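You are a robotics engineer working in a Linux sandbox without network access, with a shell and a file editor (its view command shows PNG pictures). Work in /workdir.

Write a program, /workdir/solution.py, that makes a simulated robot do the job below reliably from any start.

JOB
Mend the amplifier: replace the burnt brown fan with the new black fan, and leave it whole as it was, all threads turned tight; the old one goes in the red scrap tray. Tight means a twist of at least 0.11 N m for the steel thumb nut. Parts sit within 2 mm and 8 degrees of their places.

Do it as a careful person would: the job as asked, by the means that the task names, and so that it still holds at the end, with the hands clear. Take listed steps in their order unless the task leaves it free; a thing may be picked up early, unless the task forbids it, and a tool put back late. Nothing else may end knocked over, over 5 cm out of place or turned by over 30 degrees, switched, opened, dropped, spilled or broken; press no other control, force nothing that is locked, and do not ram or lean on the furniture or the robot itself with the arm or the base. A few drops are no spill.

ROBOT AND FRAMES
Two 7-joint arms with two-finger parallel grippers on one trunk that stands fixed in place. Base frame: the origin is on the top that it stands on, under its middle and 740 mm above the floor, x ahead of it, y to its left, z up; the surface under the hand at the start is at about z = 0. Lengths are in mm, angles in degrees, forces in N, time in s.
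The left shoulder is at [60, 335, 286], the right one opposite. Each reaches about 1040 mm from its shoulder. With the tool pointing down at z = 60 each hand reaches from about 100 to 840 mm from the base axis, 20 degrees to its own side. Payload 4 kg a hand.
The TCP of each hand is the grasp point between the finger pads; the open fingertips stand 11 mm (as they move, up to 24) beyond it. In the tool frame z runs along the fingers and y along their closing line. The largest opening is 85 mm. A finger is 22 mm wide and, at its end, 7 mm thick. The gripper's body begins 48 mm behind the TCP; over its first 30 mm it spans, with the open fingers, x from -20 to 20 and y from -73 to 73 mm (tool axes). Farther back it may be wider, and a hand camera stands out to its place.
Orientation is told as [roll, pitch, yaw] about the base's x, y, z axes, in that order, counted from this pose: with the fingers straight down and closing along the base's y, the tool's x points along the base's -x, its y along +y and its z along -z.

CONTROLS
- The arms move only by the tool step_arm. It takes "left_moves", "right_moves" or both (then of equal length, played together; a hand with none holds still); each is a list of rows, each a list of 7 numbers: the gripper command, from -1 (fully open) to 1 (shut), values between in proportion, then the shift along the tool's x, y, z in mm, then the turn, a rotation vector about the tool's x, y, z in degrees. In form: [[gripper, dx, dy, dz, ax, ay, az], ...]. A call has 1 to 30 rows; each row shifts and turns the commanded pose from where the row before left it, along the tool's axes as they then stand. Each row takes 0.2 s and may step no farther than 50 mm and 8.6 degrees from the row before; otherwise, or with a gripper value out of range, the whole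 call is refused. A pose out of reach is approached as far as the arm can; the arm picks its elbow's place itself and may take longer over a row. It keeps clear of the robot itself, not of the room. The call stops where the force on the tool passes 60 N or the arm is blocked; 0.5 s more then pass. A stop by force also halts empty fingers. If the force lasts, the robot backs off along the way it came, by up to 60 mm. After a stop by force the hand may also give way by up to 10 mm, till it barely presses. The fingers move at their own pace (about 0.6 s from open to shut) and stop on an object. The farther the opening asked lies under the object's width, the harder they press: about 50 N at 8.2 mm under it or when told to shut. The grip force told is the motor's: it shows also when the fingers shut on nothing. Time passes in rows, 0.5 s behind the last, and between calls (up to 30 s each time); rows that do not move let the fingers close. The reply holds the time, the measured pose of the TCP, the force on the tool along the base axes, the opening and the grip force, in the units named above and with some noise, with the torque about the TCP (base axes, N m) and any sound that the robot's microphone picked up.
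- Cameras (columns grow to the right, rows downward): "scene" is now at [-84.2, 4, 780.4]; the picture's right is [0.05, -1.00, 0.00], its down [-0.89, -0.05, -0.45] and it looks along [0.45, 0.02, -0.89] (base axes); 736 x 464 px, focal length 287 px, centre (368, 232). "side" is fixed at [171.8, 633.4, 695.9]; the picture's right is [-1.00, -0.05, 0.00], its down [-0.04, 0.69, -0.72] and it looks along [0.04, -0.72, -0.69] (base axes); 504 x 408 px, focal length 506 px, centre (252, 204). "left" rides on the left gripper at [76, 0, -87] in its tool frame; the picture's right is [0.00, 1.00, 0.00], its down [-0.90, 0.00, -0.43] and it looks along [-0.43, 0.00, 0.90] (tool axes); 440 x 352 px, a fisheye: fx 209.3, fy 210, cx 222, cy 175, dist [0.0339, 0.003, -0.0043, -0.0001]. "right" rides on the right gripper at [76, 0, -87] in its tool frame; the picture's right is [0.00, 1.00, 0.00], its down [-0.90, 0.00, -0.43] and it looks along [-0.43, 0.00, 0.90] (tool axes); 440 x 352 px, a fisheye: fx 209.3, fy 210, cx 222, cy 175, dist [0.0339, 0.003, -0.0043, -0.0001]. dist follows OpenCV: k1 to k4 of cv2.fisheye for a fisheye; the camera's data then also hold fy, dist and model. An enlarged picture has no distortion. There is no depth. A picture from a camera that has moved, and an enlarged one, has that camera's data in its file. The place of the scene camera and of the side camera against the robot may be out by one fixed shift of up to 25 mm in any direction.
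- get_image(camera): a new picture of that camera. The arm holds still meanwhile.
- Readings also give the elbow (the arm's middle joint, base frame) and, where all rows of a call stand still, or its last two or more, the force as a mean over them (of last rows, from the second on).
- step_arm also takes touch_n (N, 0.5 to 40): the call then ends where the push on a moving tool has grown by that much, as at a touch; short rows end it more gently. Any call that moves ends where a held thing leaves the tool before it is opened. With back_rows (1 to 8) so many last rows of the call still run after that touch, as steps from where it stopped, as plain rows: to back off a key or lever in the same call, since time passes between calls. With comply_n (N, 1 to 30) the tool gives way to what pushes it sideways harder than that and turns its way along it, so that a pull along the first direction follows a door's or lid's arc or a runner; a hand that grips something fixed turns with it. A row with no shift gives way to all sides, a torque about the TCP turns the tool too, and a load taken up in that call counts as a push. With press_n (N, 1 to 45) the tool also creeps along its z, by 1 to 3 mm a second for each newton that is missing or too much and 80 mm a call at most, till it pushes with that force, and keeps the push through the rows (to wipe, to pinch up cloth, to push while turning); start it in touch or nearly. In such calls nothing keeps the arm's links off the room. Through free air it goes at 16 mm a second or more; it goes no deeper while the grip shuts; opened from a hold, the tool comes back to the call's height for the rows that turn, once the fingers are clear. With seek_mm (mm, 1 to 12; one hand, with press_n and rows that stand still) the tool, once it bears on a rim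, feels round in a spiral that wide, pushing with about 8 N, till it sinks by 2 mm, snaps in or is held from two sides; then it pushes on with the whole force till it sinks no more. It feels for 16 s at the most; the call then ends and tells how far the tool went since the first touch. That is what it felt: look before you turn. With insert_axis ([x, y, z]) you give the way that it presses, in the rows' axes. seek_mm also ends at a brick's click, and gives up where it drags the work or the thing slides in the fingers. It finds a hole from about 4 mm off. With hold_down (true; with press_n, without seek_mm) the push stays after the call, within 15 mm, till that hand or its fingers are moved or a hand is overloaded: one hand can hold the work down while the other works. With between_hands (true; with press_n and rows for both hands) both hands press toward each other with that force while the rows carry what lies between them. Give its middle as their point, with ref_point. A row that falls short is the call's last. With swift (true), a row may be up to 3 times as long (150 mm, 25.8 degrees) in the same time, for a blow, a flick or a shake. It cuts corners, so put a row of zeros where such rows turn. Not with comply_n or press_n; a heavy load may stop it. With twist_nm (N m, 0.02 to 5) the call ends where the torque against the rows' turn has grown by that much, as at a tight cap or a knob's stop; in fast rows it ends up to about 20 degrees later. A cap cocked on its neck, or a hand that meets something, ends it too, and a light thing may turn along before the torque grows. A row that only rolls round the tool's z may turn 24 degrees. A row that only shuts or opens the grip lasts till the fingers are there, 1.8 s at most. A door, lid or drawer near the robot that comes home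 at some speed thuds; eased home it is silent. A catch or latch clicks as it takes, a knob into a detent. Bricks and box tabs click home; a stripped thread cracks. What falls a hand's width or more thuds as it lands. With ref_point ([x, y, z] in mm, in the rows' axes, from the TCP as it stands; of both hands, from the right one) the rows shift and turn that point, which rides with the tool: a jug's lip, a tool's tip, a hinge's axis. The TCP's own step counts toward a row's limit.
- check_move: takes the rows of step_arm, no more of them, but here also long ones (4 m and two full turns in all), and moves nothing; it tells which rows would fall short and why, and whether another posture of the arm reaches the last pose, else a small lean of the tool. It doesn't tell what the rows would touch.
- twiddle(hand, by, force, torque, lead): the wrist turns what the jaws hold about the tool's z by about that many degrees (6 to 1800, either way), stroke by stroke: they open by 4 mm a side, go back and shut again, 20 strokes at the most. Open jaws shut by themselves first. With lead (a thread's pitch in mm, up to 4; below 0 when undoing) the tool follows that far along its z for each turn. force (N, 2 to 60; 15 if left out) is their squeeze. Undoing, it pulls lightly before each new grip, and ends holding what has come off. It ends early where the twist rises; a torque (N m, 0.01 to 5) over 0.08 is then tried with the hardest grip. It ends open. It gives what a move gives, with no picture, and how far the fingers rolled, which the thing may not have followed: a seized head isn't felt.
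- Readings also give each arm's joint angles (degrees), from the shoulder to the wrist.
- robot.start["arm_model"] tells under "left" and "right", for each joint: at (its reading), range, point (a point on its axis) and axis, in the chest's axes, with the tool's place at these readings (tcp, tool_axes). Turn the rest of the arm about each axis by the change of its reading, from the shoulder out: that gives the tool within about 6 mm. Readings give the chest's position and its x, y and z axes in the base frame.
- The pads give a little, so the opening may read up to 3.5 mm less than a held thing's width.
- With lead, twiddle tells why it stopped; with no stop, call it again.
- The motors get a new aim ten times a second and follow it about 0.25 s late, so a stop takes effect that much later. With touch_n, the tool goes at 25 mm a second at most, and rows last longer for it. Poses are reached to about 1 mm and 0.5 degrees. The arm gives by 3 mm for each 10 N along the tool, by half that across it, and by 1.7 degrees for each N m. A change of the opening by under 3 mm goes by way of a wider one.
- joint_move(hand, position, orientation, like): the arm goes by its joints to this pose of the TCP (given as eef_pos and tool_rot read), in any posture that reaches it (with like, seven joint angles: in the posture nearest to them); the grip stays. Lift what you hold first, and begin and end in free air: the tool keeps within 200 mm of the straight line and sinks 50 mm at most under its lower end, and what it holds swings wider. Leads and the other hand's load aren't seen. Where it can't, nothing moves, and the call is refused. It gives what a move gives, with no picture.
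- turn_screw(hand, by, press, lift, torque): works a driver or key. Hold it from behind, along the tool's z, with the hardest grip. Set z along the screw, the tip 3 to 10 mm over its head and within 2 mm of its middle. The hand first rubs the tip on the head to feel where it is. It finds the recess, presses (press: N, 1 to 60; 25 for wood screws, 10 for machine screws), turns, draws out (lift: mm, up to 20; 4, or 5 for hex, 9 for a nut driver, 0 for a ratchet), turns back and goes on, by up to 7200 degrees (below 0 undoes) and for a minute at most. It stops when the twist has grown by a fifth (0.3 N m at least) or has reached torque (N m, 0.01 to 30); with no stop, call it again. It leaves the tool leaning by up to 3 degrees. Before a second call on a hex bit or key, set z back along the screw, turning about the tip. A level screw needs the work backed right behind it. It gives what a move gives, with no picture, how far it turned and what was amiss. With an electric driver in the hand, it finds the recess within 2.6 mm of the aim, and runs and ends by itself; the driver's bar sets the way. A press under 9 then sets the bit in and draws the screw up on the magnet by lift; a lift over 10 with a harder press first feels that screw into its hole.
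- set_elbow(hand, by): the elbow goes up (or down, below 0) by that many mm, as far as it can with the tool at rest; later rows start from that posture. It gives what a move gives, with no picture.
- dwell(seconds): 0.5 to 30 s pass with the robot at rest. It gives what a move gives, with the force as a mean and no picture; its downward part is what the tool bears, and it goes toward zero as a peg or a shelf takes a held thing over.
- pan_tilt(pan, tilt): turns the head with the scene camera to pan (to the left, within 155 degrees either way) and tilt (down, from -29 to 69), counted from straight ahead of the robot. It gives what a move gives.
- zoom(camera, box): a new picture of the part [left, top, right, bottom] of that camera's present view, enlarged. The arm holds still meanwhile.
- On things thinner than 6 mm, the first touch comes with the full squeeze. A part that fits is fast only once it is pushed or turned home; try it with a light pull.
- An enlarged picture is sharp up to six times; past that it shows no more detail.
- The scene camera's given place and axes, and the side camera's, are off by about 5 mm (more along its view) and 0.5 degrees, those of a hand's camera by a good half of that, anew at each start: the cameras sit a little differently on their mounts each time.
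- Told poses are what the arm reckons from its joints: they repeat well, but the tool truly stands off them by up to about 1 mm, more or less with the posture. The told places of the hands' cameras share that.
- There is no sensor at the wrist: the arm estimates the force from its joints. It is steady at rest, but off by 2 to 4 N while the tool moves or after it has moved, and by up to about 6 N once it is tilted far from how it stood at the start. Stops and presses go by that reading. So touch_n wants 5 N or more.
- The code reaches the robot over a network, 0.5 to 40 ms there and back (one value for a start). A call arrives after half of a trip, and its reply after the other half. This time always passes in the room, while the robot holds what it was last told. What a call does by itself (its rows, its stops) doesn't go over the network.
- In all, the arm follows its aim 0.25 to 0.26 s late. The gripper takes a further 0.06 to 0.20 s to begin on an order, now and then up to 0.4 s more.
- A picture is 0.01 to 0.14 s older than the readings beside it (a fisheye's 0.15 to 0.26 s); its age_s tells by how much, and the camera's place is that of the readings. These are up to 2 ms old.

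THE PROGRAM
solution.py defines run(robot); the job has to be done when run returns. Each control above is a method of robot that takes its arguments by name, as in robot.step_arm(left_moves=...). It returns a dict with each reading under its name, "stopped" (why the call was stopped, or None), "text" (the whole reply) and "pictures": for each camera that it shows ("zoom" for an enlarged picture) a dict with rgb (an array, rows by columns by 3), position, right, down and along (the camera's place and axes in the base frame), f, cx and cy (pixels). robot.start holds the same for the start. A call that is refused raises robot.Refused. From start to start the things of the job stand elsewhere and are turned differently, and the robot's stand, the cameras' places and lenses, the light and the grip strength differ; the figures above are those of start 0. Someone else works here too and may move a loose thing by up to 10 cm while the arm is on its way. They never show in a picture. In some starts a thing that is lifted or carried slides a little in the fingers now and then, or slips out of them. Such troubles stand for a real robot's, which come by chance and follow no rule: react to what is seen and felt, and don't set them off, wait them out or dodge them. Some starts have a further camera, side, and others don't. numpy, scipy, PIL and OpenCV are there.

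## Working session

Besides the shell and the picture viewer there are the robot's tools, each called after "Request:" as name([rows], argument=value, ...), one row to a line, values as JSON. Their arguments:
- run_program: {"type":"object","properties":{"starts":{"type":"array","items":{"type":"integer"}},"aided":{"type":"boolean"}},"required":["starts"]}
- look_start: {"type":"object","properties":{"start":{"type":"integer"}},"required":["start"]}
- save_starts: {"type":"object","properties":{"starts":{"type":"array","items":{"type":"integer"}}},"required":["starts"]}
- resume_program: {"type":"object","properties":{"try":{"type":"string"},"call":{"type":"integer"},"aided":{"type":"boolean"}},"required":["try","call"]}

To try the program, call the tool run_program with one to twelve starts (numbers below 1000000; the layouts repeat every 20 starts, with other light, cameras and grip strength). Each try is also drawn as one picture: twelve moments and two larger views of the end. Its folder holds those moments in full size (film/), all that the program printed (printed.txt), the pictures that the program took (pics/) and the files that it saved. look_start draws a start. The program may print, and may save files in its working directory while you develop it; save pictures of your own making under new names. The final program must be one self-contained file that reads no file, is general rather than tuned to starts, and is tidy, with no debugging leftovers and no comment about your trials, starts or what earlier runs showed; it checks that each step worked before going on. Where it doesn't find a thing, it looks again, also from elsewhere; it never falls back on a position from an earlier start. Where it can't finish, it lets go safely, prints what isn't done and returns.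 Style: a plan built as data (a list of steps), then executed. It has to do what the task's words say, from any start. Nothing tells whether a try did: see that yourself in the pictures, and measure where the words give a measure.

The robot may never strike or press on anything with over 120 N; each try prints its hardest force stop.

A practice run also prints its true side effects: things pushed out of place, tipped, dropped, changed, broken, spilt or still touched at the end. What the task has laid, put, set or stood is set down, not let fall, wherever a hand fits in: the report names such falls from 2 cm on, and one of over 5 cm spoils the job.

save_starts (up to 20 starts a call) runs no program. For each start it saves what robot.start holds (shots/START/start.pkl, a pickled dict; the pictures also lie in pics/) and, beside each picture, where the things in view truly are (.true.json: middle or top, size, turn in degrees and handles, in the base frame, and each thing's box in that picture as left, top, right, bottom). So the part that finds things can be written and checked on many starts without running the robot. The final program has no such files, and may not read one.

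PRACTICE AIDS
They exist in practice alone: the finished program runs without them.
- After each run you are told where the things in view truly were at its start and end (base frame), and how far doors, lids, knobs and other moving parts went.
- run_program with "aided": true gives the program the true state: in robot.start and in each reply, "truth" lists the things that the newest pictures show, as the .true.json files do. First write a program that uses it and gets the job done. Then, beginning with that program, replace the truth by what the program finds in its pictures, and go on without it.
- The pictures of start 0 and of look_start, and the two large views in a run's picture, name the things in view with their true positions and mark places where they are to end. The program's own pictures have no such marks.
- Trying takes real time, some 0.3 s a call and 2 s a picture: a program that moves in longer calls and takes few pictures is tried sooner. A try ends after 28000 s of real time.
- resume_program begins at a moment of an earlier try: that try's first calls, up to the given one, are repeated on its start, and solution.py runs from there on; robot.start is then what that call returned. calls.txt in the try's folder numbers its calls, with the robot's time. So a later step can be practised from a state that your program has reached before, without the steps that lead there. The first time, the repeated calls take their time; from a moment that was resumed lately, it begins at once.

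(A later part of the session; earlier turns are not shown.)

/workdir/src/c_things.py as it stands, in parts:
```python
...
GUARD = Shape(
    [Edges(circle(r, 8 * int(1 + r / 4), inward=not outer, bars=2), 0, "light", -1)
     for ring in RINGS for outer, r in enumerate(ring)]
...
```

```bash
    def grasp_pose(self, thing, yaw=0.0):
        shape = thing.shape
        return thing.pose @ level((0, 0, fingertip(shape.width) - shape.depth), yaw)

    def straddle(self, hand, thing, target, opening):
        """Brings the open fingers down on both sides of the thing."""
        hand.open(opening)
        hand.travel(target @ level((0, 0, thing.shape.depth + 3)), self.cruise)
        if hand.feel(target, 3.0, TOUCH + 2):
            raise Trouble(f"the fingers met something on their way down to the {thing}")

    def take(self, hand, thing):
        hand.shut(thing.shape.width)
        centred = inverse(hand.pose) @ thing.pose
        centred[1, 3] = 0
        thing.place(hand.pose @ centred, hand)
        hand.load = thing

    def pick_up(self, thing, *goals):
        """Takes a thing that lies loose, with a hand that also reaches the goals."""
        self.ready_hand(thing.position, *goals)
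        self.locate(thing)
        hand = self.ready_hand(thing.position, *goals)
        shape, opening = thing.shape, thing.shape.width + 14
        if shape is NUT:
            thing.place(level([*thing.position[:2], thing.position[2]]))
        poses = [self.grasp_pose(thing, yaw) for yaw in np.arange(0, 360, shape.symmetry or 15)]
        target = self.handiest(hand, poses, opening, thing)
        if shape is NUT:
            hand.open(opening)
            hand.travel(raised(target, shape.depth + 3), self.cruise)
            if not hand.feel(raised(target, -12), 2.0):
                raise Trouble(f"there is no ground under the {thing}")
            floor = hand.position[2] - fingertip(opening)
            thing.place(level([*thing.position[:2], floor + shape.height]))
            target[2, 3] = self.grasp_pose(thing)[2, 3]
            hand.move(target, exact=True)
            hand.shut(shape.width)
            hand.open(shape.width + 9)
            hand.send(hand.roll_rows(-90 if hand.spin(target) > 0 else 90))
            thing.place(level([*hand.position[:2], thing.position[2]]))
        else:
            self.straddle(hand, thing, target, opening)
        self.take(hand, thing)
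        hand.move(raised(hand.pose, 12), 6.0)
        hand.rise(self.cruise)
        return hand

    def check_hold(self, hand):
        """Looks how the load sits in the fingers."""
        thing = hand.load
        view = hand.close_view(thing.position, thing.shape.radius + 8)
        T, score = fit(view, thing.shape.edges, thing.pose, (3, 0.5, 3, 1, 5, 1))
        self.note(thing, view, T, score)
        if score < thing.shape.agree:
            raise Trouble(f"the {thing} doesn't sit in the fingers as it should")
        if thing.shape is not NUT:
            thing.place(T, hand)

    def set_down(self, hand, goal, leeway=8.0):
        """Lowers the load until it stands, and lets go."""
        thing = hand.load
        target = goal @ inverse(thing.relative)
        hand.travel(raised(target, leeway), self.cruise)
        if not hand.feel(raised(target, -leeway - 8)):
            raise Trouble(f"the {thing} found no ground")
        hand.open(thing.shape.width + 9)
        hand.move(raised(hand.pose, thing.shape.depth + 4), 6.0)
        hand.rise(self.cruise)

    def put_aside(self, hand):
        thing = hand.load
        goal = self.free_spot(hand, thing)
        self.set_down(hand, goal)

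    # -- taking the amplifier apart

    def lift_off(self, thing, *goals):
        """Draws the guard or a fan straight up off the studs."""
        hand = self.ready_hand(self.amplifier.position, *goals)
        self.locate_amplifier(hand)
        opening = thing.shape.width + 12
        target = self.handiest(hand, [self.grasp_pose(thing, yaw) for yaw in (0, 90, 180, 270)])
        self.straddle(hand, thing, target, opening)
        self.take(hand, thing)
        hand.move(raised(hand.pose, STUD_HEIGHT + thing.shape.height - thing.seat[2, 3] + 5), 5.0)
        hand.rise(self.cruise)
        self.check_amplifier_stayed(hand)
        return hand

    def amplifier_stayed(self, hand):
        T, _ = self.sight(hand, self.amplifier, 8)
        return T is not None and abs(T[2, 3] - self.ground - AMPLIFIER.height) < 2 and tilt_of(T) < 2

    def check_amplifier_stayed(self, hand):
        self.hover(hand, self.amplifier.position)
        if not self.amplifier_stayed(hand):
            raise Trouble("the amplifier was lifted along")

    def stroke(self, hand, axis, angle):
        """Grips the nut at `axis`, turns it and follows its thread; tells whether the twist rose."""
        start = hand.at(axis, np.sign(angle) * -SPIN_LIMIT)
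        hand.opening = NUT.width + 9
        back = hand.spin(start) - hand.spin(hand.pose)
        if abs(back) > 5:
            hand.send([hand.row()] + hand.roll_rows(back))
        rows = hand.rows_to(start, 2.0)
        hand.opening = 0.0
        rows += [hand.row(), hand.row((0, 0, -PRESS))] + hand.roll_rows(angle, PITCH * angle / 360)
        stopped = hand.send(rows + [hand.row((0, 0, PRESS))], **({"twist_nm": 0.25} if angle < 0 else {}))
        if abs(hand.gap - NUT.width) > 3:
            raise Trouble("the nut isn't between the fingers")
        axis[2] += PITCH * angle / 360
        return stopped

    def unscrew(self, nut):
        hand = self.ready_hand(self.amplifier.position)
        self.locate_amplifier(hand, -SPIN_LIMIT)
        axis = self.grasp_pose(nut)[:3, 3]
        self.straddle(hand, nut, hand.at(axis, -SPIN_LIMIT), NUT.width + 14)
        for strokes in (int(THREAD_TURN / STROKE) + 1, 2, 2, 2):
            for _ in range(strokes):
                self.stroke(hand, axis, STROKE)
            held = hand.pose
            hand.move(raised(held, 7), 3.0, exact=True)
            if self.amplifier_stayed(hand):
                nut.place(hand.pose @ level((0, 0, NUT.depth - fingertip(NUT.width))), hand)
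                hand.load = nut
                hand.rise(self.cruise)
                return hand
            hand.move(held, 3.0)
        raise Trouble(f"the {nut} doesn't come off")

    def take_off(self, thing):
        """Takes a nut or the guard off the amplifier and lays it beside it."""
        if thing.carrier is self.amplifier:
            hand = self.unscrew(thing) if thing.shape is NUT else self.lift_off(thing)
            self.check_hold(hand)
            self.put_aside(hand)
        self.locate(thing)

    def in_tray(self, thing):
        inside = apply(inverse(self.tray.pose), thing.position)
        return np.abs(inside[:2]).max() < 25 and inside[2] < 10

    def scrap(self, thing):
        """Lays the thing in the tray."""
        self.locate(self.tray)
        if thing.carrier is self.amplifier:
            hand = self.lift_off(thing, self.tray.position)
        else:
            hand = self.pick_up(thing, self.tray.position)
        self.locate(self.tray, hand)
        self.check_hold(hand)
        floor = self.tray.pose @ level((0, 0, thing.shape.height - 18))
        goals = [floor @ level((0, 0, 0), yaw) @ inverse(thing.relative) for yaw in (0, 90, 180, 270)]
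        self.set_down(hand, self.handiest(hand, goals) @ thing.relative, 12.0)
        self.locate(thing)
        if not self.in_tray(thing):
            raise Trouble(f"the {thing} doesn't lie in the tray")

    # -- putting it together

    def fit_on(self, thing):
        """Threads the new fan or the guard down the studs."""
        hand = self.pick_up(thing, self.amplifier.position)
        seats = [thing.seat @ level((0, 0, 0), yaw) for yaw in (0, 90, 180, 270)]
        poses = [self.amplifier.pose @ seat @ inverse(thing.relative) for seat in seats]
        best = poses[0] if abs(hand.spin(poses[0])) < SPIN_LIMIT and thing is self.guard else self.handiest(hand, poses)
        seat = next(seat for seat, T in zip(seats, poses) if T is best)
        self.locate_amplifier(hand, hand.spin(best))
        self.check_hold(hand)
        target = self.amplifier.pose @ seat @ inverse(thing.relative)
        travel = STUD_HEIGHT + thing.shape.height - seat[2, 3]
        hand.travel(raised(target, travel + 3), self.cruise)
        hand.feel(raised(target, -4))
        short = hand.position[2] - target[2, 3]
        self.note(thing, "short", short)
        if short > 1.5:
            raise Trouble(f"the {thing} stopped {short:.0f} mm over its seat")
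        hand.open(thing.shape.width + 12)
        thing.carrier, thing.relative = self.amplifier, seat
        hand.rise(self.cruise)
        self.check_seated(hand, thing)

    def check_seated(self, hand, thing):
        self.locate_amplifier(hand)
        T, _ = self.sight(hand, thing, 6)
        if T is None or np.linalg.norm(T[:3, 3] - thing.position) > 1.5 + (thing.shape is NUT):
            raise Trouble(f"the {thing} isn't seen in its place")

    def screw_on(self, nut):
        hand = self.pick_up(nut, self.amplifier.position)
        self.locate_amplifier(hand, SPIN_LIMIT)
        self.check_hold(hand)
        seat = self.amplifier.pose @ nut.seat
        start = apply(seat, (0, 0, PITCH * THREAD_TURN / 360 - nut.relative[2, 3]))
        hand.travel(hand.at(start + 6 * UP, SPIN_LIMIT), self.cruise)
        hand.feel(hand.at(start - 4 * UP, SPIN_LIMIT), 1.0)
        short = hand.position[2] - start[2]
        self.note(nut, "short", short)
        if abs(short) > 1.5:
            raise Trouble(f"the {nut} didn't find its stud")
        axis = np.array([*start[:2], hand.position[2]])
        hand.load = None
        nut.carrier, nut.relative = self.amplifier, nut.seat
        hand.send(hand.roll_rows(-STROKE, -PITCH * STROKE / 360 - 1))
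        axis[2] -= PITCH * STROKE / 360
        left = THREAD_TURN - STROKE - 150
        while left > 60 and not self.stroke(hand, axis, -min(left, STROKE)):
            left -= STROKE
        self.tighten(hand, nut, axis)

    def tighten(self, hand, nut, axis):
        hand.open(NUT.width + 9)
        hand.send(hand.roll_rows(SPIN_LIMIT - 45 - hand.spin(hand.pose)))
        hand.move(hand.at(axis, SPIN_LIMIT - 45), 2.0)
        for _ in range(2):
            hand.reading = self.robot.twiddle(hand=hand.side, by=500, torque=TWIST, lead=PITCH)
            self.note(nut, "twiddle", hand.reading)
            if "rose to the torque" in (hand.reading["stopped"] or ""):
                break
        else:
            raise Trouble(f"the {nut} doesn't get tight")
        hand.open(NUT.width + 9)
        hand.rise(self.cruise)
        self.locate_amplifier(hand)
        proud = self.feel_height(hand, nut.pose, level((0, 0, 0), 45), 5) - nut.position[2]
        self.note(nut, "proud", proud)
        if proud > 1.0:
            raise Trouble(f"the {nut} is tight {proud:.1f} mm over its seat")

    def inspect(self):
        hand = self.ready_hand(self.amplifier.position)
        self.check_seated(hand, self.guard)

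    def withdraw(self):
        if self.hand:
            self.hand.rise(self.cruise + 100)


def solve_mount(sightings, height):
    """The camera's correction, and the mark's pose, that make all sightings of the mark agree.

    sightings: (the camera's told pose, the mark's pose in the camera); height: the mark's, if known.
    """
    def poses(q):
        mount = pose(q[:3], turn(q[3:]))
        return mount, [told @ mount @ seen for told, seen in sightings]

    def misses(q):
        marks = poses(q)[1]
        places = np.array([T[:3, 3] for T in marks])
        leans = np.array([lean_of(T) for T in marks])
        anchor = 0.0 if height is None else places[:, 2].mean() - height
        return np.r_[(places - places.mean(0)).ravel() / 0.15, (leans - leans.mean(0)).ravel() / 0.2,
                     anchor / 0.1, q[:3] / 3.0, q[3:] / 0.4]

    mount, marks = poses(least_squares(misses, np.zeros(6)).x)
    if np.ptp([T[:3, 3] for T in marks], axis=0).max() > 2:
        raise Trouble("the views of the amplifier don't agree")
    yaw = yaw_of(marks[0]) + np.mean([wrap(yaw_of(T) - yaw_of(marks[0])) for T in marks])
    return mount, level(np.mean([T[:3, 3] for T in marks], axis=0), yaw)


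def bare_ground(view, middle, cell=2.5):
    """Points of the ground around `middle`, and how far from each it stays plain and pale."""
    points, seen, rgb, slopes = view.plan(middle, 240, cell)
    inner = cv2.erode(seen.astype(np.uint8), np.ones((3, 3))) > 0
    light = rgb.mean(2)
    plain = inner & (light > 0.55 * np.median(light[inner])) & (np.ptp(rgb, axis=2) < 0.45 * light)
    for name in ("light", "yellow"):
        slope = np.abs(slopes[name])
        plain &= slope < max(0.06 if name == "light" else 0.018, 4 * np.median(slope[inner]))
    return points, cell * cv2.distanceTransform(np.pad(plain, 1).astype(np.uint8), cv2.DIST_L2, 5)[1:-1, 1:-1]
E
cat > src/f_plan.py <<'E'


# ---------------------------------------------------------------- the plan

PLAN = [
    # (what it is called, the action, the thing that it works on)
    ("find the things", Job.survey, None),
    ("undo the first nut", Job.take_off, "first nut"),
    ("undo the second nut", Job.take_off, "second nut"),
    ("lift off the guard", Job.take_off, "guard"),
    ("lay the old fan in the scrap tray", Job.scrap, "old fan"),
    ("fit the new fan", Job.fit_on, "new fan"),
    ("put the guard back", Job.fit_on, "guard"),
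    ("screw the first nut tight", Job.screw_on, "first nut"),
    ("screw the second nut tight", Job.screw_on, "second nut"),
    ("look the work over", Job.inspect, None),
]


def run(robot):
    job = Job(robot)
    for title, action, name in PLAN:
        try:
            action(job, *([job.things[name]] if name else []))
        except (Trouble, robot.Refused) as trouble:
            print(f"Could not {title}: {trouble}")
            break
    job.withdraw()
E
sed -i 's/^import numpy as np/from dataclasses import dataclass\n\nimport numpy as np/' src/a_geom.py
sed -i 's/^@dataclass$/@dataclass(eq=False)/' src/c_things.py
cat > tail.py <<'E'


# ======== development tail (never in the final program)
import pickle as _pk, time as _time
np.set_printoptions(precision=2, suppress=True, linewidth=220)
_LOG = []
_NAMES = {"amplifier": ("amplifier heat sink", 1.5), "scrap tray": ("red scrap tray", 11), "old fan": ("burnt brown fan", 10), "new fan": ("new black fan", 10),
          "guard": ("grey fan guard", 4), "first nut": ("steel thumb nut", 9), "second nut": ("steel thumb nut", 9)}
class _Proxy:
    def __init__(s, robot):
        s._r = robot; s.truth = []; s.time = 0; s.calls = 0; s.last = None; s.start = robot.start; s.Refused = robot.Refused
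    def __getattr__(s, n):
        f = getattr(s._r, n)
        def call(**k):
            r = f(**k); s.calls += 1
            s.time = r.get('time', s.time)
            if r.get('pictures'):
                s.truth = r.get('truth') or []; s.last = list(r['pictures'].values())[0]
            extra = [l for l in r['text'].split('\n') if l and not l.startswith(('right_', 'chest', 'head', 'left_', 'time', 'right joints allow', 'left joints allow'))]
            if extra and n not in ('zoom', 'get_image') and not (k.get('touch_n') and 'force on the tool' in extra[0] and len(extra) == 1):
                print('  #%d %.0fs %s: %s' % (s.calls, s.time, n, ' | '.join(extra)[:260]))
            return r
        return call
def _note(job, thing, *a):
    R = job.robot; head = '  #%d %.0fs %s' % (R.calls, R.time, thing)
    if isinstance(a[0], str):
        if a[0] != 'twiddle': print(head, a[0], np.round(a[1], 2))
        return
    view, T, score = a
    name, up = _NAMES[thing.name]
    c = [t for t in R.truth if t['name'] == name and 'centre' in t]
    t = min(c, key=lambda t: np.linalg.norm(np.array(t['centre']) - (thing.position if T is None else T[:3, 3]))) if c else None
    s = head + (' HELD' if isinstance(thing.carrier, Hand) else '') + ' score %.2f' % score
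    if T is not None:
        s += ' at %s yaw %.1f tilt %.1f' % (T[:3, 3], yaw_of(T), tilt_of(T))
        if isinstance(thing.carrier, Hand):
            d = inverse(thing.carrier.pose) @ T; s += ' inhand %s %s' % (d[:3, 3], lean_of(d)[:2])
        if t: s += ' ERR %s yaw %.1f (true tilt %s)' % (apply(T, (0, 0, -up)) - t['centre'], wrap(yaw_of(T) - t['yaw'], 90), t['tilt'])
    print(s)
    _LOG.append(dict(name=thing.name, pic=R.last, mount=inverse(view.told) @ view.camera, hidden=view.hidden_by, expected=thing.pose, T=T, score=score, truth=t, call=R.calls,
                     held=thing.carrier.pose if isinstance(thing.carrier, Hand) else None))
Job.note = _note
_run = run
def _wrap(title, action):
    def go(job, *a):
        print('== %s  #%d %.0fs' % (title, job.robot.calls, job.robot.time))
        return action(job, *a)
    return go
PLAN[:] = [(s[0], _wrap(s[0], s[1]), *s[2:]) for s in PLAN]
def run(robot):
    t0 = _time.process_time(); P = _Proxy(robot)
    try: _run(P)
    finally:
        _pk.dump(_LOG, open('log.pkl', 'wb')); print('cpu %.0f' % (_time.process_time() - t0))
E
cat > build.sh <<'E'
#!/bin/bash
cd /workdir
if [ "$1" = final ]; then cat src/*.py > solution.py; else cat src/*.py tail.py > solution.py; fi
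python3 -m py_compile solution.py && python3 -m pyflakes solution.py 2>/dev/null; wc -l solution.py
E
chmod +x build.sh; ./build.sh; python3 -c "
exec(open('/workdir/solution.py').read())"; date
```

```text
1197 solution.py
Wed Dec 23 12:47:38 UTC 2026
```

Request:
run_program(starts=[2], aided=true)

```text
start 2: the program crashed; ended at 23 s after 18 calls; force stops 0; side effects: none; picture: runs/013_start2/film.png
truly, at the start (base frame, mm): new black fan middle [426.0, 116.0, 17.0], turned -167.0 degrees; grey fan guard middle [329.0, -80.0, 69.0], turned -90.0 degrees; steel thumb nut middle [309.0, -60.0, 82.0], turned -90.0 degrees; steel thumb nut middle [349.0, -100.0, 82.0], turned -90.0 degrees; burnt brown fan middle [329.0, -80.0, 55.0], turned -90.0 degrees; red scrap tray top [319.0, -295.0, 14.0], turned -90.0 degrees; red scrap tray middle [319.0, -294.0, 21.0], turned -90.0 degrees; amplifier heat sink middle [329.0, -80.0, 43.0], turned -90.0 degrees; beige work board middle [355.0, -39.0, 6.0], turned -94.0 degrees; folded teal t-shirt middle [330.0, -553.0, 29.0], turned -179.0 degrees
truly, at the end (base frame, mm): new black fan middle [426.0, 116.0, 17.0], turned -167.0 degrees; grey fan guard middle [329.0, -80.0, 69.0], turned -90.0 degrees; steel thumb nut middle [309.0, -60.0, 82.0], turned -90.0 degrees; steel thumb nut middle [349.0, -100.0, 82.0], turned -90.0 degrees; burnt brown fan middle [329.0, -80.0, 55.0], turned -90.0 degrees; red scrap tray top [319.0, -295.0, 14.0], turned -90.0 degrees; amplifier heat sink middle [329.0, -80.0, 43.0], turned -90.0 degrees; beige work board middle [355.0, -39.0, 6.0], turned -94.0 degrees; red scrap tray middle [319.0, -294.0, 21.0], turned -90.0 degrees; teal t-shirt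 middle [329.0, 418.0, 44.0], its own corners (two of the hem, then the upper outer ends) [[235.0, 410.0, 3.0], [339.0, 436.0, 2.0], [248.0, 292.0, 12.0], [260.0, 477.0, 1.0]], the middle of its top edge [438.0, 386.0, 4.0], 12% lying open; red trackball ball middle [612.0, 272.0, 24.0], turned 14.0 degrees; small white dish middle [612.0, 272.0, 10.0], turned 14.0 degrees
== find the things  #0 0s
  #13 19s amplifier score 1.00 at [331.16 -78.44  43.6 ] yaw -0.2 tilt 0.2 ERR [ 2.16  1.56 -0.9 ] yaw -0.2 (true tilt 0)
cpu 3
Traceback (most recent call last):
  File "solution.py", line 1195, in run
    try: _run(P)
         ~~~~^^^
  File "solution.py", line 1139, in run
    action(job, *([job.things[name]] if name else []))
    ~~~~~~^^^^^^^^^^^^^^^^^^^^^^^^^^^^^^^^^^^^^^^^^^^^
  File "solution.py", line 1190, in go
    return action(job, *a)
  File "solution.py", line 810, in survey
    self.calibrate(hand)
    ~~~~~~~~~~~~~~^^^^^^
  File "solution.py", line 694, in calibrate
    T, view = self.sight(hand, mark, 10)
              ~~~~~~~~~~^^^^^^^^^^^^^^^^
  File "solution.py", line 748, in sight
    guesses = [T for _, T in search(view, shape.edges, shape.turns, thing.position, radius, 2)]
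                             ~~~~~~^^^^^^^^^^^^^^^^^^^^^^^^^^^^^^^^^^^^^^^^^^^^^^^^^^^^^^^^^^^
  File "solution.py", line 234, in search
    extent = max(np.linalg.norm(edges.points, axis=1).max() for edges in model) + 20
             ~~~^^^^^^^^^^^^^^^^^^^^^^^^^^^^^^^^^^^^^^^^^^^^^^^^^^^^^^^^^^^^^^^
  File "solution.py", line 234, in <genexpr>
    extent = max(np.linalg.norm(edges.points, axis=1).max() for edges in model) + 20
                 ~~~~~~~~~~~~~~~~~~~~~~~~~~~~~~~~~~~~~~~~^^
ValueError: zero-size array to reduction operation maximum which has no identity
```

```bash
cd /workdir; sed -i 's/circle(r, 8 \* int(1 + r \/ 4), inward/circle(r, 12 + 4 * int(r \/ 3), inward/' src/c_things.py; ./build.sh; cat runs/013_start2/calls.txt | tr '\n' ';'
```

```text
1197 solution.py
1 0.1 s get_image;2 5.6 s joint_move;3 10.1 s joint_move;4 11.6 s step_arm;5 12.5 s step_arm;6 13.5 s step_arm;7 14.4 s step_arm;8 14.4 s get_image;9 16.1 s step_arm;10 17.1 s step_arm;11 18.0 s step_arm;12 18.9 s step_arm;13 18.9 s zoom;14 20.2 s step_arm;15 21.1 s step_arm;16 22.0 s step_arm;17 22.9 s step_arm;18 23.0 s zoom;
```

Request:
run_program(starts=[2], aided=true)

```text
start 2: the program ran to its end; ended at 359 s after 225 calls; force stops 0; side effects: none; picture: runs/014_start2/film.png
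truly, at the start (base frame, mm): new black fan middle [426.0, 116.0, 17.0], turned -167.0 degrees; grey fan guard middle [329.0, -80.0, 69.0], turned -90.0 degrees; steel thumb nut middle [309.0, -60.0, 82.0], turned -90.0 degrees; steel thumb nut middle [349.0, -100.0, 82.0], turned -90.0 degrees; burnt brown fan middle [329.0, -80.0, 55.0], turned -90.0 degrees; red scrap tray top [319.0, -295.0, 14.0], turned -90.0 degrees; red scrap tray middle [319.0, -294.0, 21.0], turned -90.0 degrees; amplifier heat sink middle [329.0, -80.0, 43.0], turned -90.0 degrees; beige work board middle [355.0, -39.0, 6.0], turned -94.0 degrees; folded teal t-shirt middle [330.0, -553.0, 29.0], turned -179.0 degrees
truly, at the end (base frame, mm): new black fan middle [390.0, 28.0, 17.0], turned -177.0 degrees; grey fan guard middle [311.0, 88.0, 11.0], turned -95.0 degrees; steel thumb nut middle [329.0, -192.0, 16.0], turned 82.0 degrees; steel thumb nut middle [343.0, 27.0, 16.0], turned 77.0 degrees; burnt brown fan middle [320.0, -293.0, 24.0], turned 180.0 degrees; red scrap tray top [320.0, -294.0, 14.0], turned -90.0 degrees; beige work board middle [355.0, -39.0, 6.0], turned -94.0 degrees; teal t-shirt middle [329.0, 418.0, 44.0], its own corners (two of the hem, then the upper outer ends) [[235.0, 410.0, 3.0], [339.0, 436.0, 2.0], [248.0, 292.0, 12.0], [260.0, 477.0, 1.0]], the middle of its top edge [438.0, 386.0, 4.0], 12% lying open; amplifier heat sink middle [328.0, -82.0, 43.0], turned -89.0 degrees; red trackball ball middle [612.0, 272.0, 24.0], turned 14.0 degrees; small white dish middle [612.0, 272.0, 10.0], turned 14.0 degrees
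67 133s first nut HELD score 0.74 at [ 349.27 -102.13  120.26] yaw 3.6 tilt 1.4 inhand [ -0.45  -0.3  -10.84] [-0.03  0.86] ERR [ 1.06 -0.15 -0.73] yaw 16.6 (true tilt 0)
  #82 148s first nut score 0.54 at [345.51  26.76  18.79] yaw 3.5 tilt 6.2 ERR [ 3.47 -0.15 -6.16] yaw 16.5 (true tilt 0)
== undo the second nut  #82 148s
  #88 156s amplifier score 0.99 at [328.79 -82.15  45.61] yaw 0.5 tilt 0.6 ERR [ 0.79 -0.14  1.11] yaw -0.5 (true tilt 0)
  #113 241s amplifier score 0.91 at [328.72 -82.03  45.39] yaw 1.5 tilt 1.4 ERR [ 0.75 -0.01  0.89] yaw 0.5 (true tilt 0)
  #115 242s second nut HELD score 0.70 at [310.07 -61.83 120.06] yaw 12.8 tilt 2.2 inhand [  1.59  -0.59 -10.42] [0.31 1.45] ERR [0.74 0.24 0.06] yaw 20.8 (true tilt 1)
  #130 258s second nut score 0.74 at [ 330.92 -193.06   22.89] yaw 12.8 tilt 10.1 ERR [ 3.49 -1.16 -1.97] yaw 20.8 (true tilt 0)
== lift off the guard  #130 258s
  #135 263s amplifier score 1.00 at [329.37 -82.08  45.25] yaw 1.2 tilt 0.2 ERR [ 1.38 -0.08  0.75] yaw 0.2 (true tilt 0)
  #150 278s amplifier score 1.00 at [329.39 -82.1   44.8 ] yaw 1.1 tilt 0.3 ERR [ 1.4 -0.1  0.3] yaw 0.1 (true tilt 0)
  #151 278s guard HELD score 0.91 at [388.63 -82.24 115.56] yaw -5.4 tilt 0.7 inhand [ -0.37  -0.67 -15.15] [ 0.49 -0.75] ERR [ 0.67 -0.2  -0.44] yaw -0.4 (true tilt 0)
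  #166 293s guard score 0.99 at [312.6   88.4   14.62] yaw -5.7 tilt 0.3 ERR [ 1.62  0.41 -0.38] yaw -0.7 (true tilt 0)
== lay the old fan in the scrap tray  #166 293s
  #171 300s scrap tray score 1.00 at [ 320.77 -293.71   30.72] yaw -0.3 tilt 3.5 ERR [ 0.76 -0.38 -1.26] yaw -0.3 (true tilt 3)
  #175 304s amplifier score 0.81 at [329.52 -81.89  45.13] yaw 1.1 tilt 0.3 ERR [1.52 0.11 0.63] yaw 0.1 (true tilt 0)
  #191 322s amplifier score 1.00 at [329.5  -82.35  45.27] yaw 1.1 tilt 0.2 ERR [ 1.5  -0.35  0.77] yaw 0.1 (true tilt 0)
  #196 326s scrap tray score 1.00 at [ 320.66 -293.97   30.74] yaw -0.3 tilt 3.5 ERR [ 0.57 -0.63 -1.24] yaw -0.3 (true tilt 3)
  #197 326s old fan HELD score 0.98 at [ 321.42 -294.21  121.14] yaw -34.5 tilt 0.7 inhand [-0.28  0.54 -9.86] [ 0.19 -0.5 ] ERR [ 1.42 -0.33  0.14] yaw -0.5 (true tilt 0)
  #211 341s old fan score 0.97 at [ 321.14 -292.93   33.68] yaw -90.4 tilt 3.3 ERR [ 1.08 -0.49 -0.3 ] yaw -0.4 (true tilt 3)
== fit the new fan  #211 341s
  #216 348s new fan score 0.94 at [427.05 115.97  27.01] yaw 12.7 tilt 0.1 ERR [ 1.03 -0.02  0.01] yaw -0.3 (true tilt 0)
Could not fit the new fan: the fingers closed to 0 mm instead of 50
cpu 7
```

```bash
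cd /workdir; head -30 runs/014_start2/printed.txt | cut -c1-220; awk '{t=$2; printf "%s:%.1f%s ", $1, t-p, substr($4,1,1); p=t}' runs/014_start2/calls.txt
```

```text
== find the things  #0 0s
  #8 14s amplifier score 1.00 at [331.38 -78.    44.28] yaw -0.3 tilt 0.3 ERR [ 2.38  1.99 -0.22] yaw -0.3 (true tilt 0)
  #11 16s guard score 1.00 at [331.28 -77.86  72.06] yaw -0.2 tilt 0.3 ERR [ 2.29  2.16 -0.94] yaw -0.2 (true tilt 0)
  #17 22s guard score 0.99 at [332.02 -81.43  72.32] yaw -0.2 tilt 0.3 ERR [ 3.04 -1.42 -0.68] yaw -0.2 (true tilt 0)
  #23 28s guard score 1.00 at [328.82 -82.37  72.06] yaw -0.2 tilt 0.2 ERR [-0.16 -2.38 -0.94] yaw -0.2 (true tilt 0)
  #26 31s guard score 1.00 at [327.98 -79.12  71.59] yaw -0.2 tilt 0.0 ERR [-1.02  0.88 -1.41] yaw -0.2 (true tilt 0)
== undo the first nut  #35 44s
  #41 50s amplifier score 1.00 at [330.07 -80.05  45.44] yaw -0.3 tilt 0.2 ERR [ 1.07 -0.05  0.94] yaw -0.3 (true tilt 0)
  #65 132s amplifier score 1.00 at [328.82 -82.25  44.88] yaw 0.4 tilt 0.7 ERR [ 0.82 -0.23  0.38] yaw -0.6 (true tilt 0)
  #67 133s first nut HELD score 0.74 at [ 349.27 -102.13  120.26] yaw 3.6 tilt 1.4 inhand [ -0.45  -0.3  -10.84] [-0.03  0.86] ERR [ 1.06 -0.15 -0.73] yaw 16.6 (true tilt 0)
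  #82 148s first nut score 0.54 at [345.51  26.76  18.79] yaw 3.5 tilt 6.2 ERR [ 3.47 -0.15 -6.16] yaw 16.5 (true tilt 0)
== undo the second nut  #82 148s
  #88 156s amplifier score 0.99 at [328.79 -82.15  45.61] yaw 0.5 tilt 0.6 ERR [ 0.79 -0.14  1.11] yaw -0.5 (true tilt 0)
  #113 241s amplifier score 0.91 at [328.72 -82.03  45.39] yaw 1.5 tilt 1.4 ERR [ 0.75 -0.01  0.89] yaw 0.5 (true tilt 0)
  #115 242s second nut HELD score 0.70 at [310.07 -61.83 120.06] yaw 12.8 tilt 2.2 inhand [  1.59  -0.59 -10.42] [0.31 1.45] ERR [0.74 0.24 0.06] yaw 20.8 (true tilt 1)
  #130 258s second nut score 0.74 at [ 330.92 -193.06   22.89] yaw 12.8 tilt 10.1 ERR [ 3.49 -1.16 -1.97] yaw 20.8 (true tilt 0)
== lift off the guard  #130 258s
  #135 263s amplifier score 1.00 at [329.37 -82.08  45.25] yaw 1.2 tilt 0.2 ERR [ 1.38 -0.08  0.75] yaw 0.2 (true tilt 0)
  #150 278s amplifier score 1.00 at [329.39 -82.1   44.8 ] yaw 1.1 tilt 0.3 ERR [ 1.4 -0.1  0.3] yaw 0.1 (true tilt 0)
  #151 278s guard HELD score 0.91 at [388.63 -82.24 115.56] yaw -5.4 tilt 0.7 inhand [ -0.37  -0.67 -15.15] [ 0.49 -0.75] ERR [ 0.67 -0.2  -0.44] yaw -0.4 (true tilt 0)
  #166 293s guard score 0.99 at [312.6   88.4   14.62] yaw -5.7 tilt 0.3 ERR [ 1.62  0.41 -0.38] yaw -0.7 (true tilt 0)
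== lay the old fan in the scrap tray  #166 293s
  #171 300s scrap tray score 1.00 at [ 320.77 -293.71   30.72] yaw -0.3 tilt 3.5 ERR [ 0.76 -0.38 -1.26] yaw -0.3 (true tilt 3)
  #175 304s amplifier score 0.81 at [329.52 -81.89  45.13] yaw 1.1 tilt 0.3 ERR [1.52 0.11 0.63] yaw 0.1 (true tilt 0)
  #191 322s amplifier score 1.00 at [329.5  -82.35  45.27] yaw 1.1 tilt 0.2 ERR [ 1.5  -0.35  0.77] yaw 0.1 (true tilt 0)
  #196 326s scrap tray score 1.00 at [ 320.66 -293.97   30.74] yaw -0.3 tilt 3.5 ERR [ 0.57 -0.63 -1.24] yaw -0.3 (true tilt 3)
  #197 326s old fan HELD score 0.98 at [ 321.42 -294.21  121.14] yaw -34.5 tilt 0.7 inhand [-0.28  0.54 -9.86] [ 0.19 -0.5 ] ERR [ 1.42 -0.33  0.14] yaw -0.5 (true tilt 0)
  #211 341s old fan score 0.97 at [ 321.14 -292.93   33.68] yaw -90.4 tilt 3.3 ERR [ 1.08 -0.49 -0.3 ] yaw -0.4 (true tilt 3)
== fit the new fan  #211 341s
  #216 348s new fan score 0.94 at [427.05 115.97  27.01] yaw 12.7 tilt 0.1 ERR [ 1.03 -0.02  0.01] yaw -0.3 (true tilt 0)
1:0.1g 2:5.2j 3:4.5j 4:1.5s 5:0.1g 6:1.7s 7:0.9s 8:0.0z 9:1.2s 10:1.0s 11:0.0z 12:1.9s 13:1.1s 14:0.9s 15:1.0s 16:0.9s 17:0.0z 18:2.1s 19:1.1s 20:0.9s 21:0.9s 22:0.9s 23:0.1z 24:2.1s 25:1.1s 26:0.0z 27:1.5s 28:2.2s 29:1.1s 30:0.9s 31:1.0s 32:0.9s 33:2.5s 34:0.9s 35:1.3s 36:2.5s 37:1.1s 38:0.9s 39:0.9s 40:1.0s 41:0.0z 42:1.4s 43:0.9s 44:1.0s 45:1.7s 46:5.1s 47:4.5s 48:5.1s 49:4.6s 50:5.0s 51:4.6s 52:5.1s 53:4.8s 54:5.1s 55:4.5s 56:5.4s 57:4.6s 58:5.1s 59:4.6s 60:5.1s 61:1.3s 62:0.9s 63:0.9s 64:1.0s 65:0.0z 66:0.8s 67:0.0z 68:0.1g 69:1.6s 70:1.4s 71:0.9s 72:0.9s 73:0.9s 74:1.9s 75:0.9s 76:1.3s 77:1.2s 78:0.9s 79:0.9s 80:0.9s 81:1.0s 82:0.0z 83:4.4s 84:1.4s 85:0.9s 86:0.9s 87:0.9s 88:0.1z 89:1.0s 90:0.7s 91:1.0s 92:0.9s 93:1.7s 94:5.1s 95:4.6s 96:5.0s 97:4.5s 98:5.1s 99:4.7s 100:5.7s 101:4.7s 102:6.0s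 103:4.6s 104:5.3s 105:5.2s 106:5.1s 107:4.7s 108:5.3s 109:1.3s 110:0.9s 111:1.0s 112:0.9s 113:0.0z 114:0.8s 115:0.0z 116:0.1g 117:2.4s 118:1.3s 119:0.9s 120:0.9s 121:1.0s 122:1.7s 123:1.4s 124:1.3s 125:1.1s 126:1.4s 127:0.9s 128:0.9s 129:0.9s 130:0.0z 131:1.6s 132:0.9s 133:1.0s 134:0.9s 135:0.0z 136:1.2s 137:0.8s 138:1.1s 139:0.9s 140:0.9s 141:0.9s 142:1.2s 143:1.6s 144:2.3s 145:0.7s 146:1.3s 147:0.9s 148:1.0s 149:0.9s 150:0.0z 151:0.1z 152:0.1g 153:2.0s 154:1.6s 155:0.9s 156:0.9s 157:0.9s 158:1.8s 159:0.9s 160:0.9s 161:1.2s 162:0.9s 163:0.9s 164:0.9s 165:0.9s 166:0.1z 167:3.6s 168:1.0s 169:0.9s 170:0.9s 171:0.0z 172:2.5s 173:0.9s 174:0.9s 175:0.1z 176:0.8s 177:1.4s 178:0.7s 179:1.1s 180:0.9s 181:1.0s 182:0.9s 183:1.7s 184:1.6s 185:2.4s 186:0.7s 187:1.3s 188:0.9s 189:0.9s 190:1.0s 191:0.0z 192:2.0s 193:1.0s 194:0.9s 195:0.9s 196:0.0z 197:0.2z 198:1.3s 199:1.3s 200:0.9s 201:1.0s 202:0.9s 203:2.2s 204:0.9s 205:1.1s 206:1.1s 207:1.0s 208:0.9s 209:0.9s 210:0.9s 211:0.1z 212:3.7s 213:0.9s 214:1.0s 215:0.9s 216:0.0z 217:1.1s 218:1.4s 219:1.3s 220:0.9s 221:0.9s 222:0.9s 223:1.8s 224:1.5s 225:1.9s 
```

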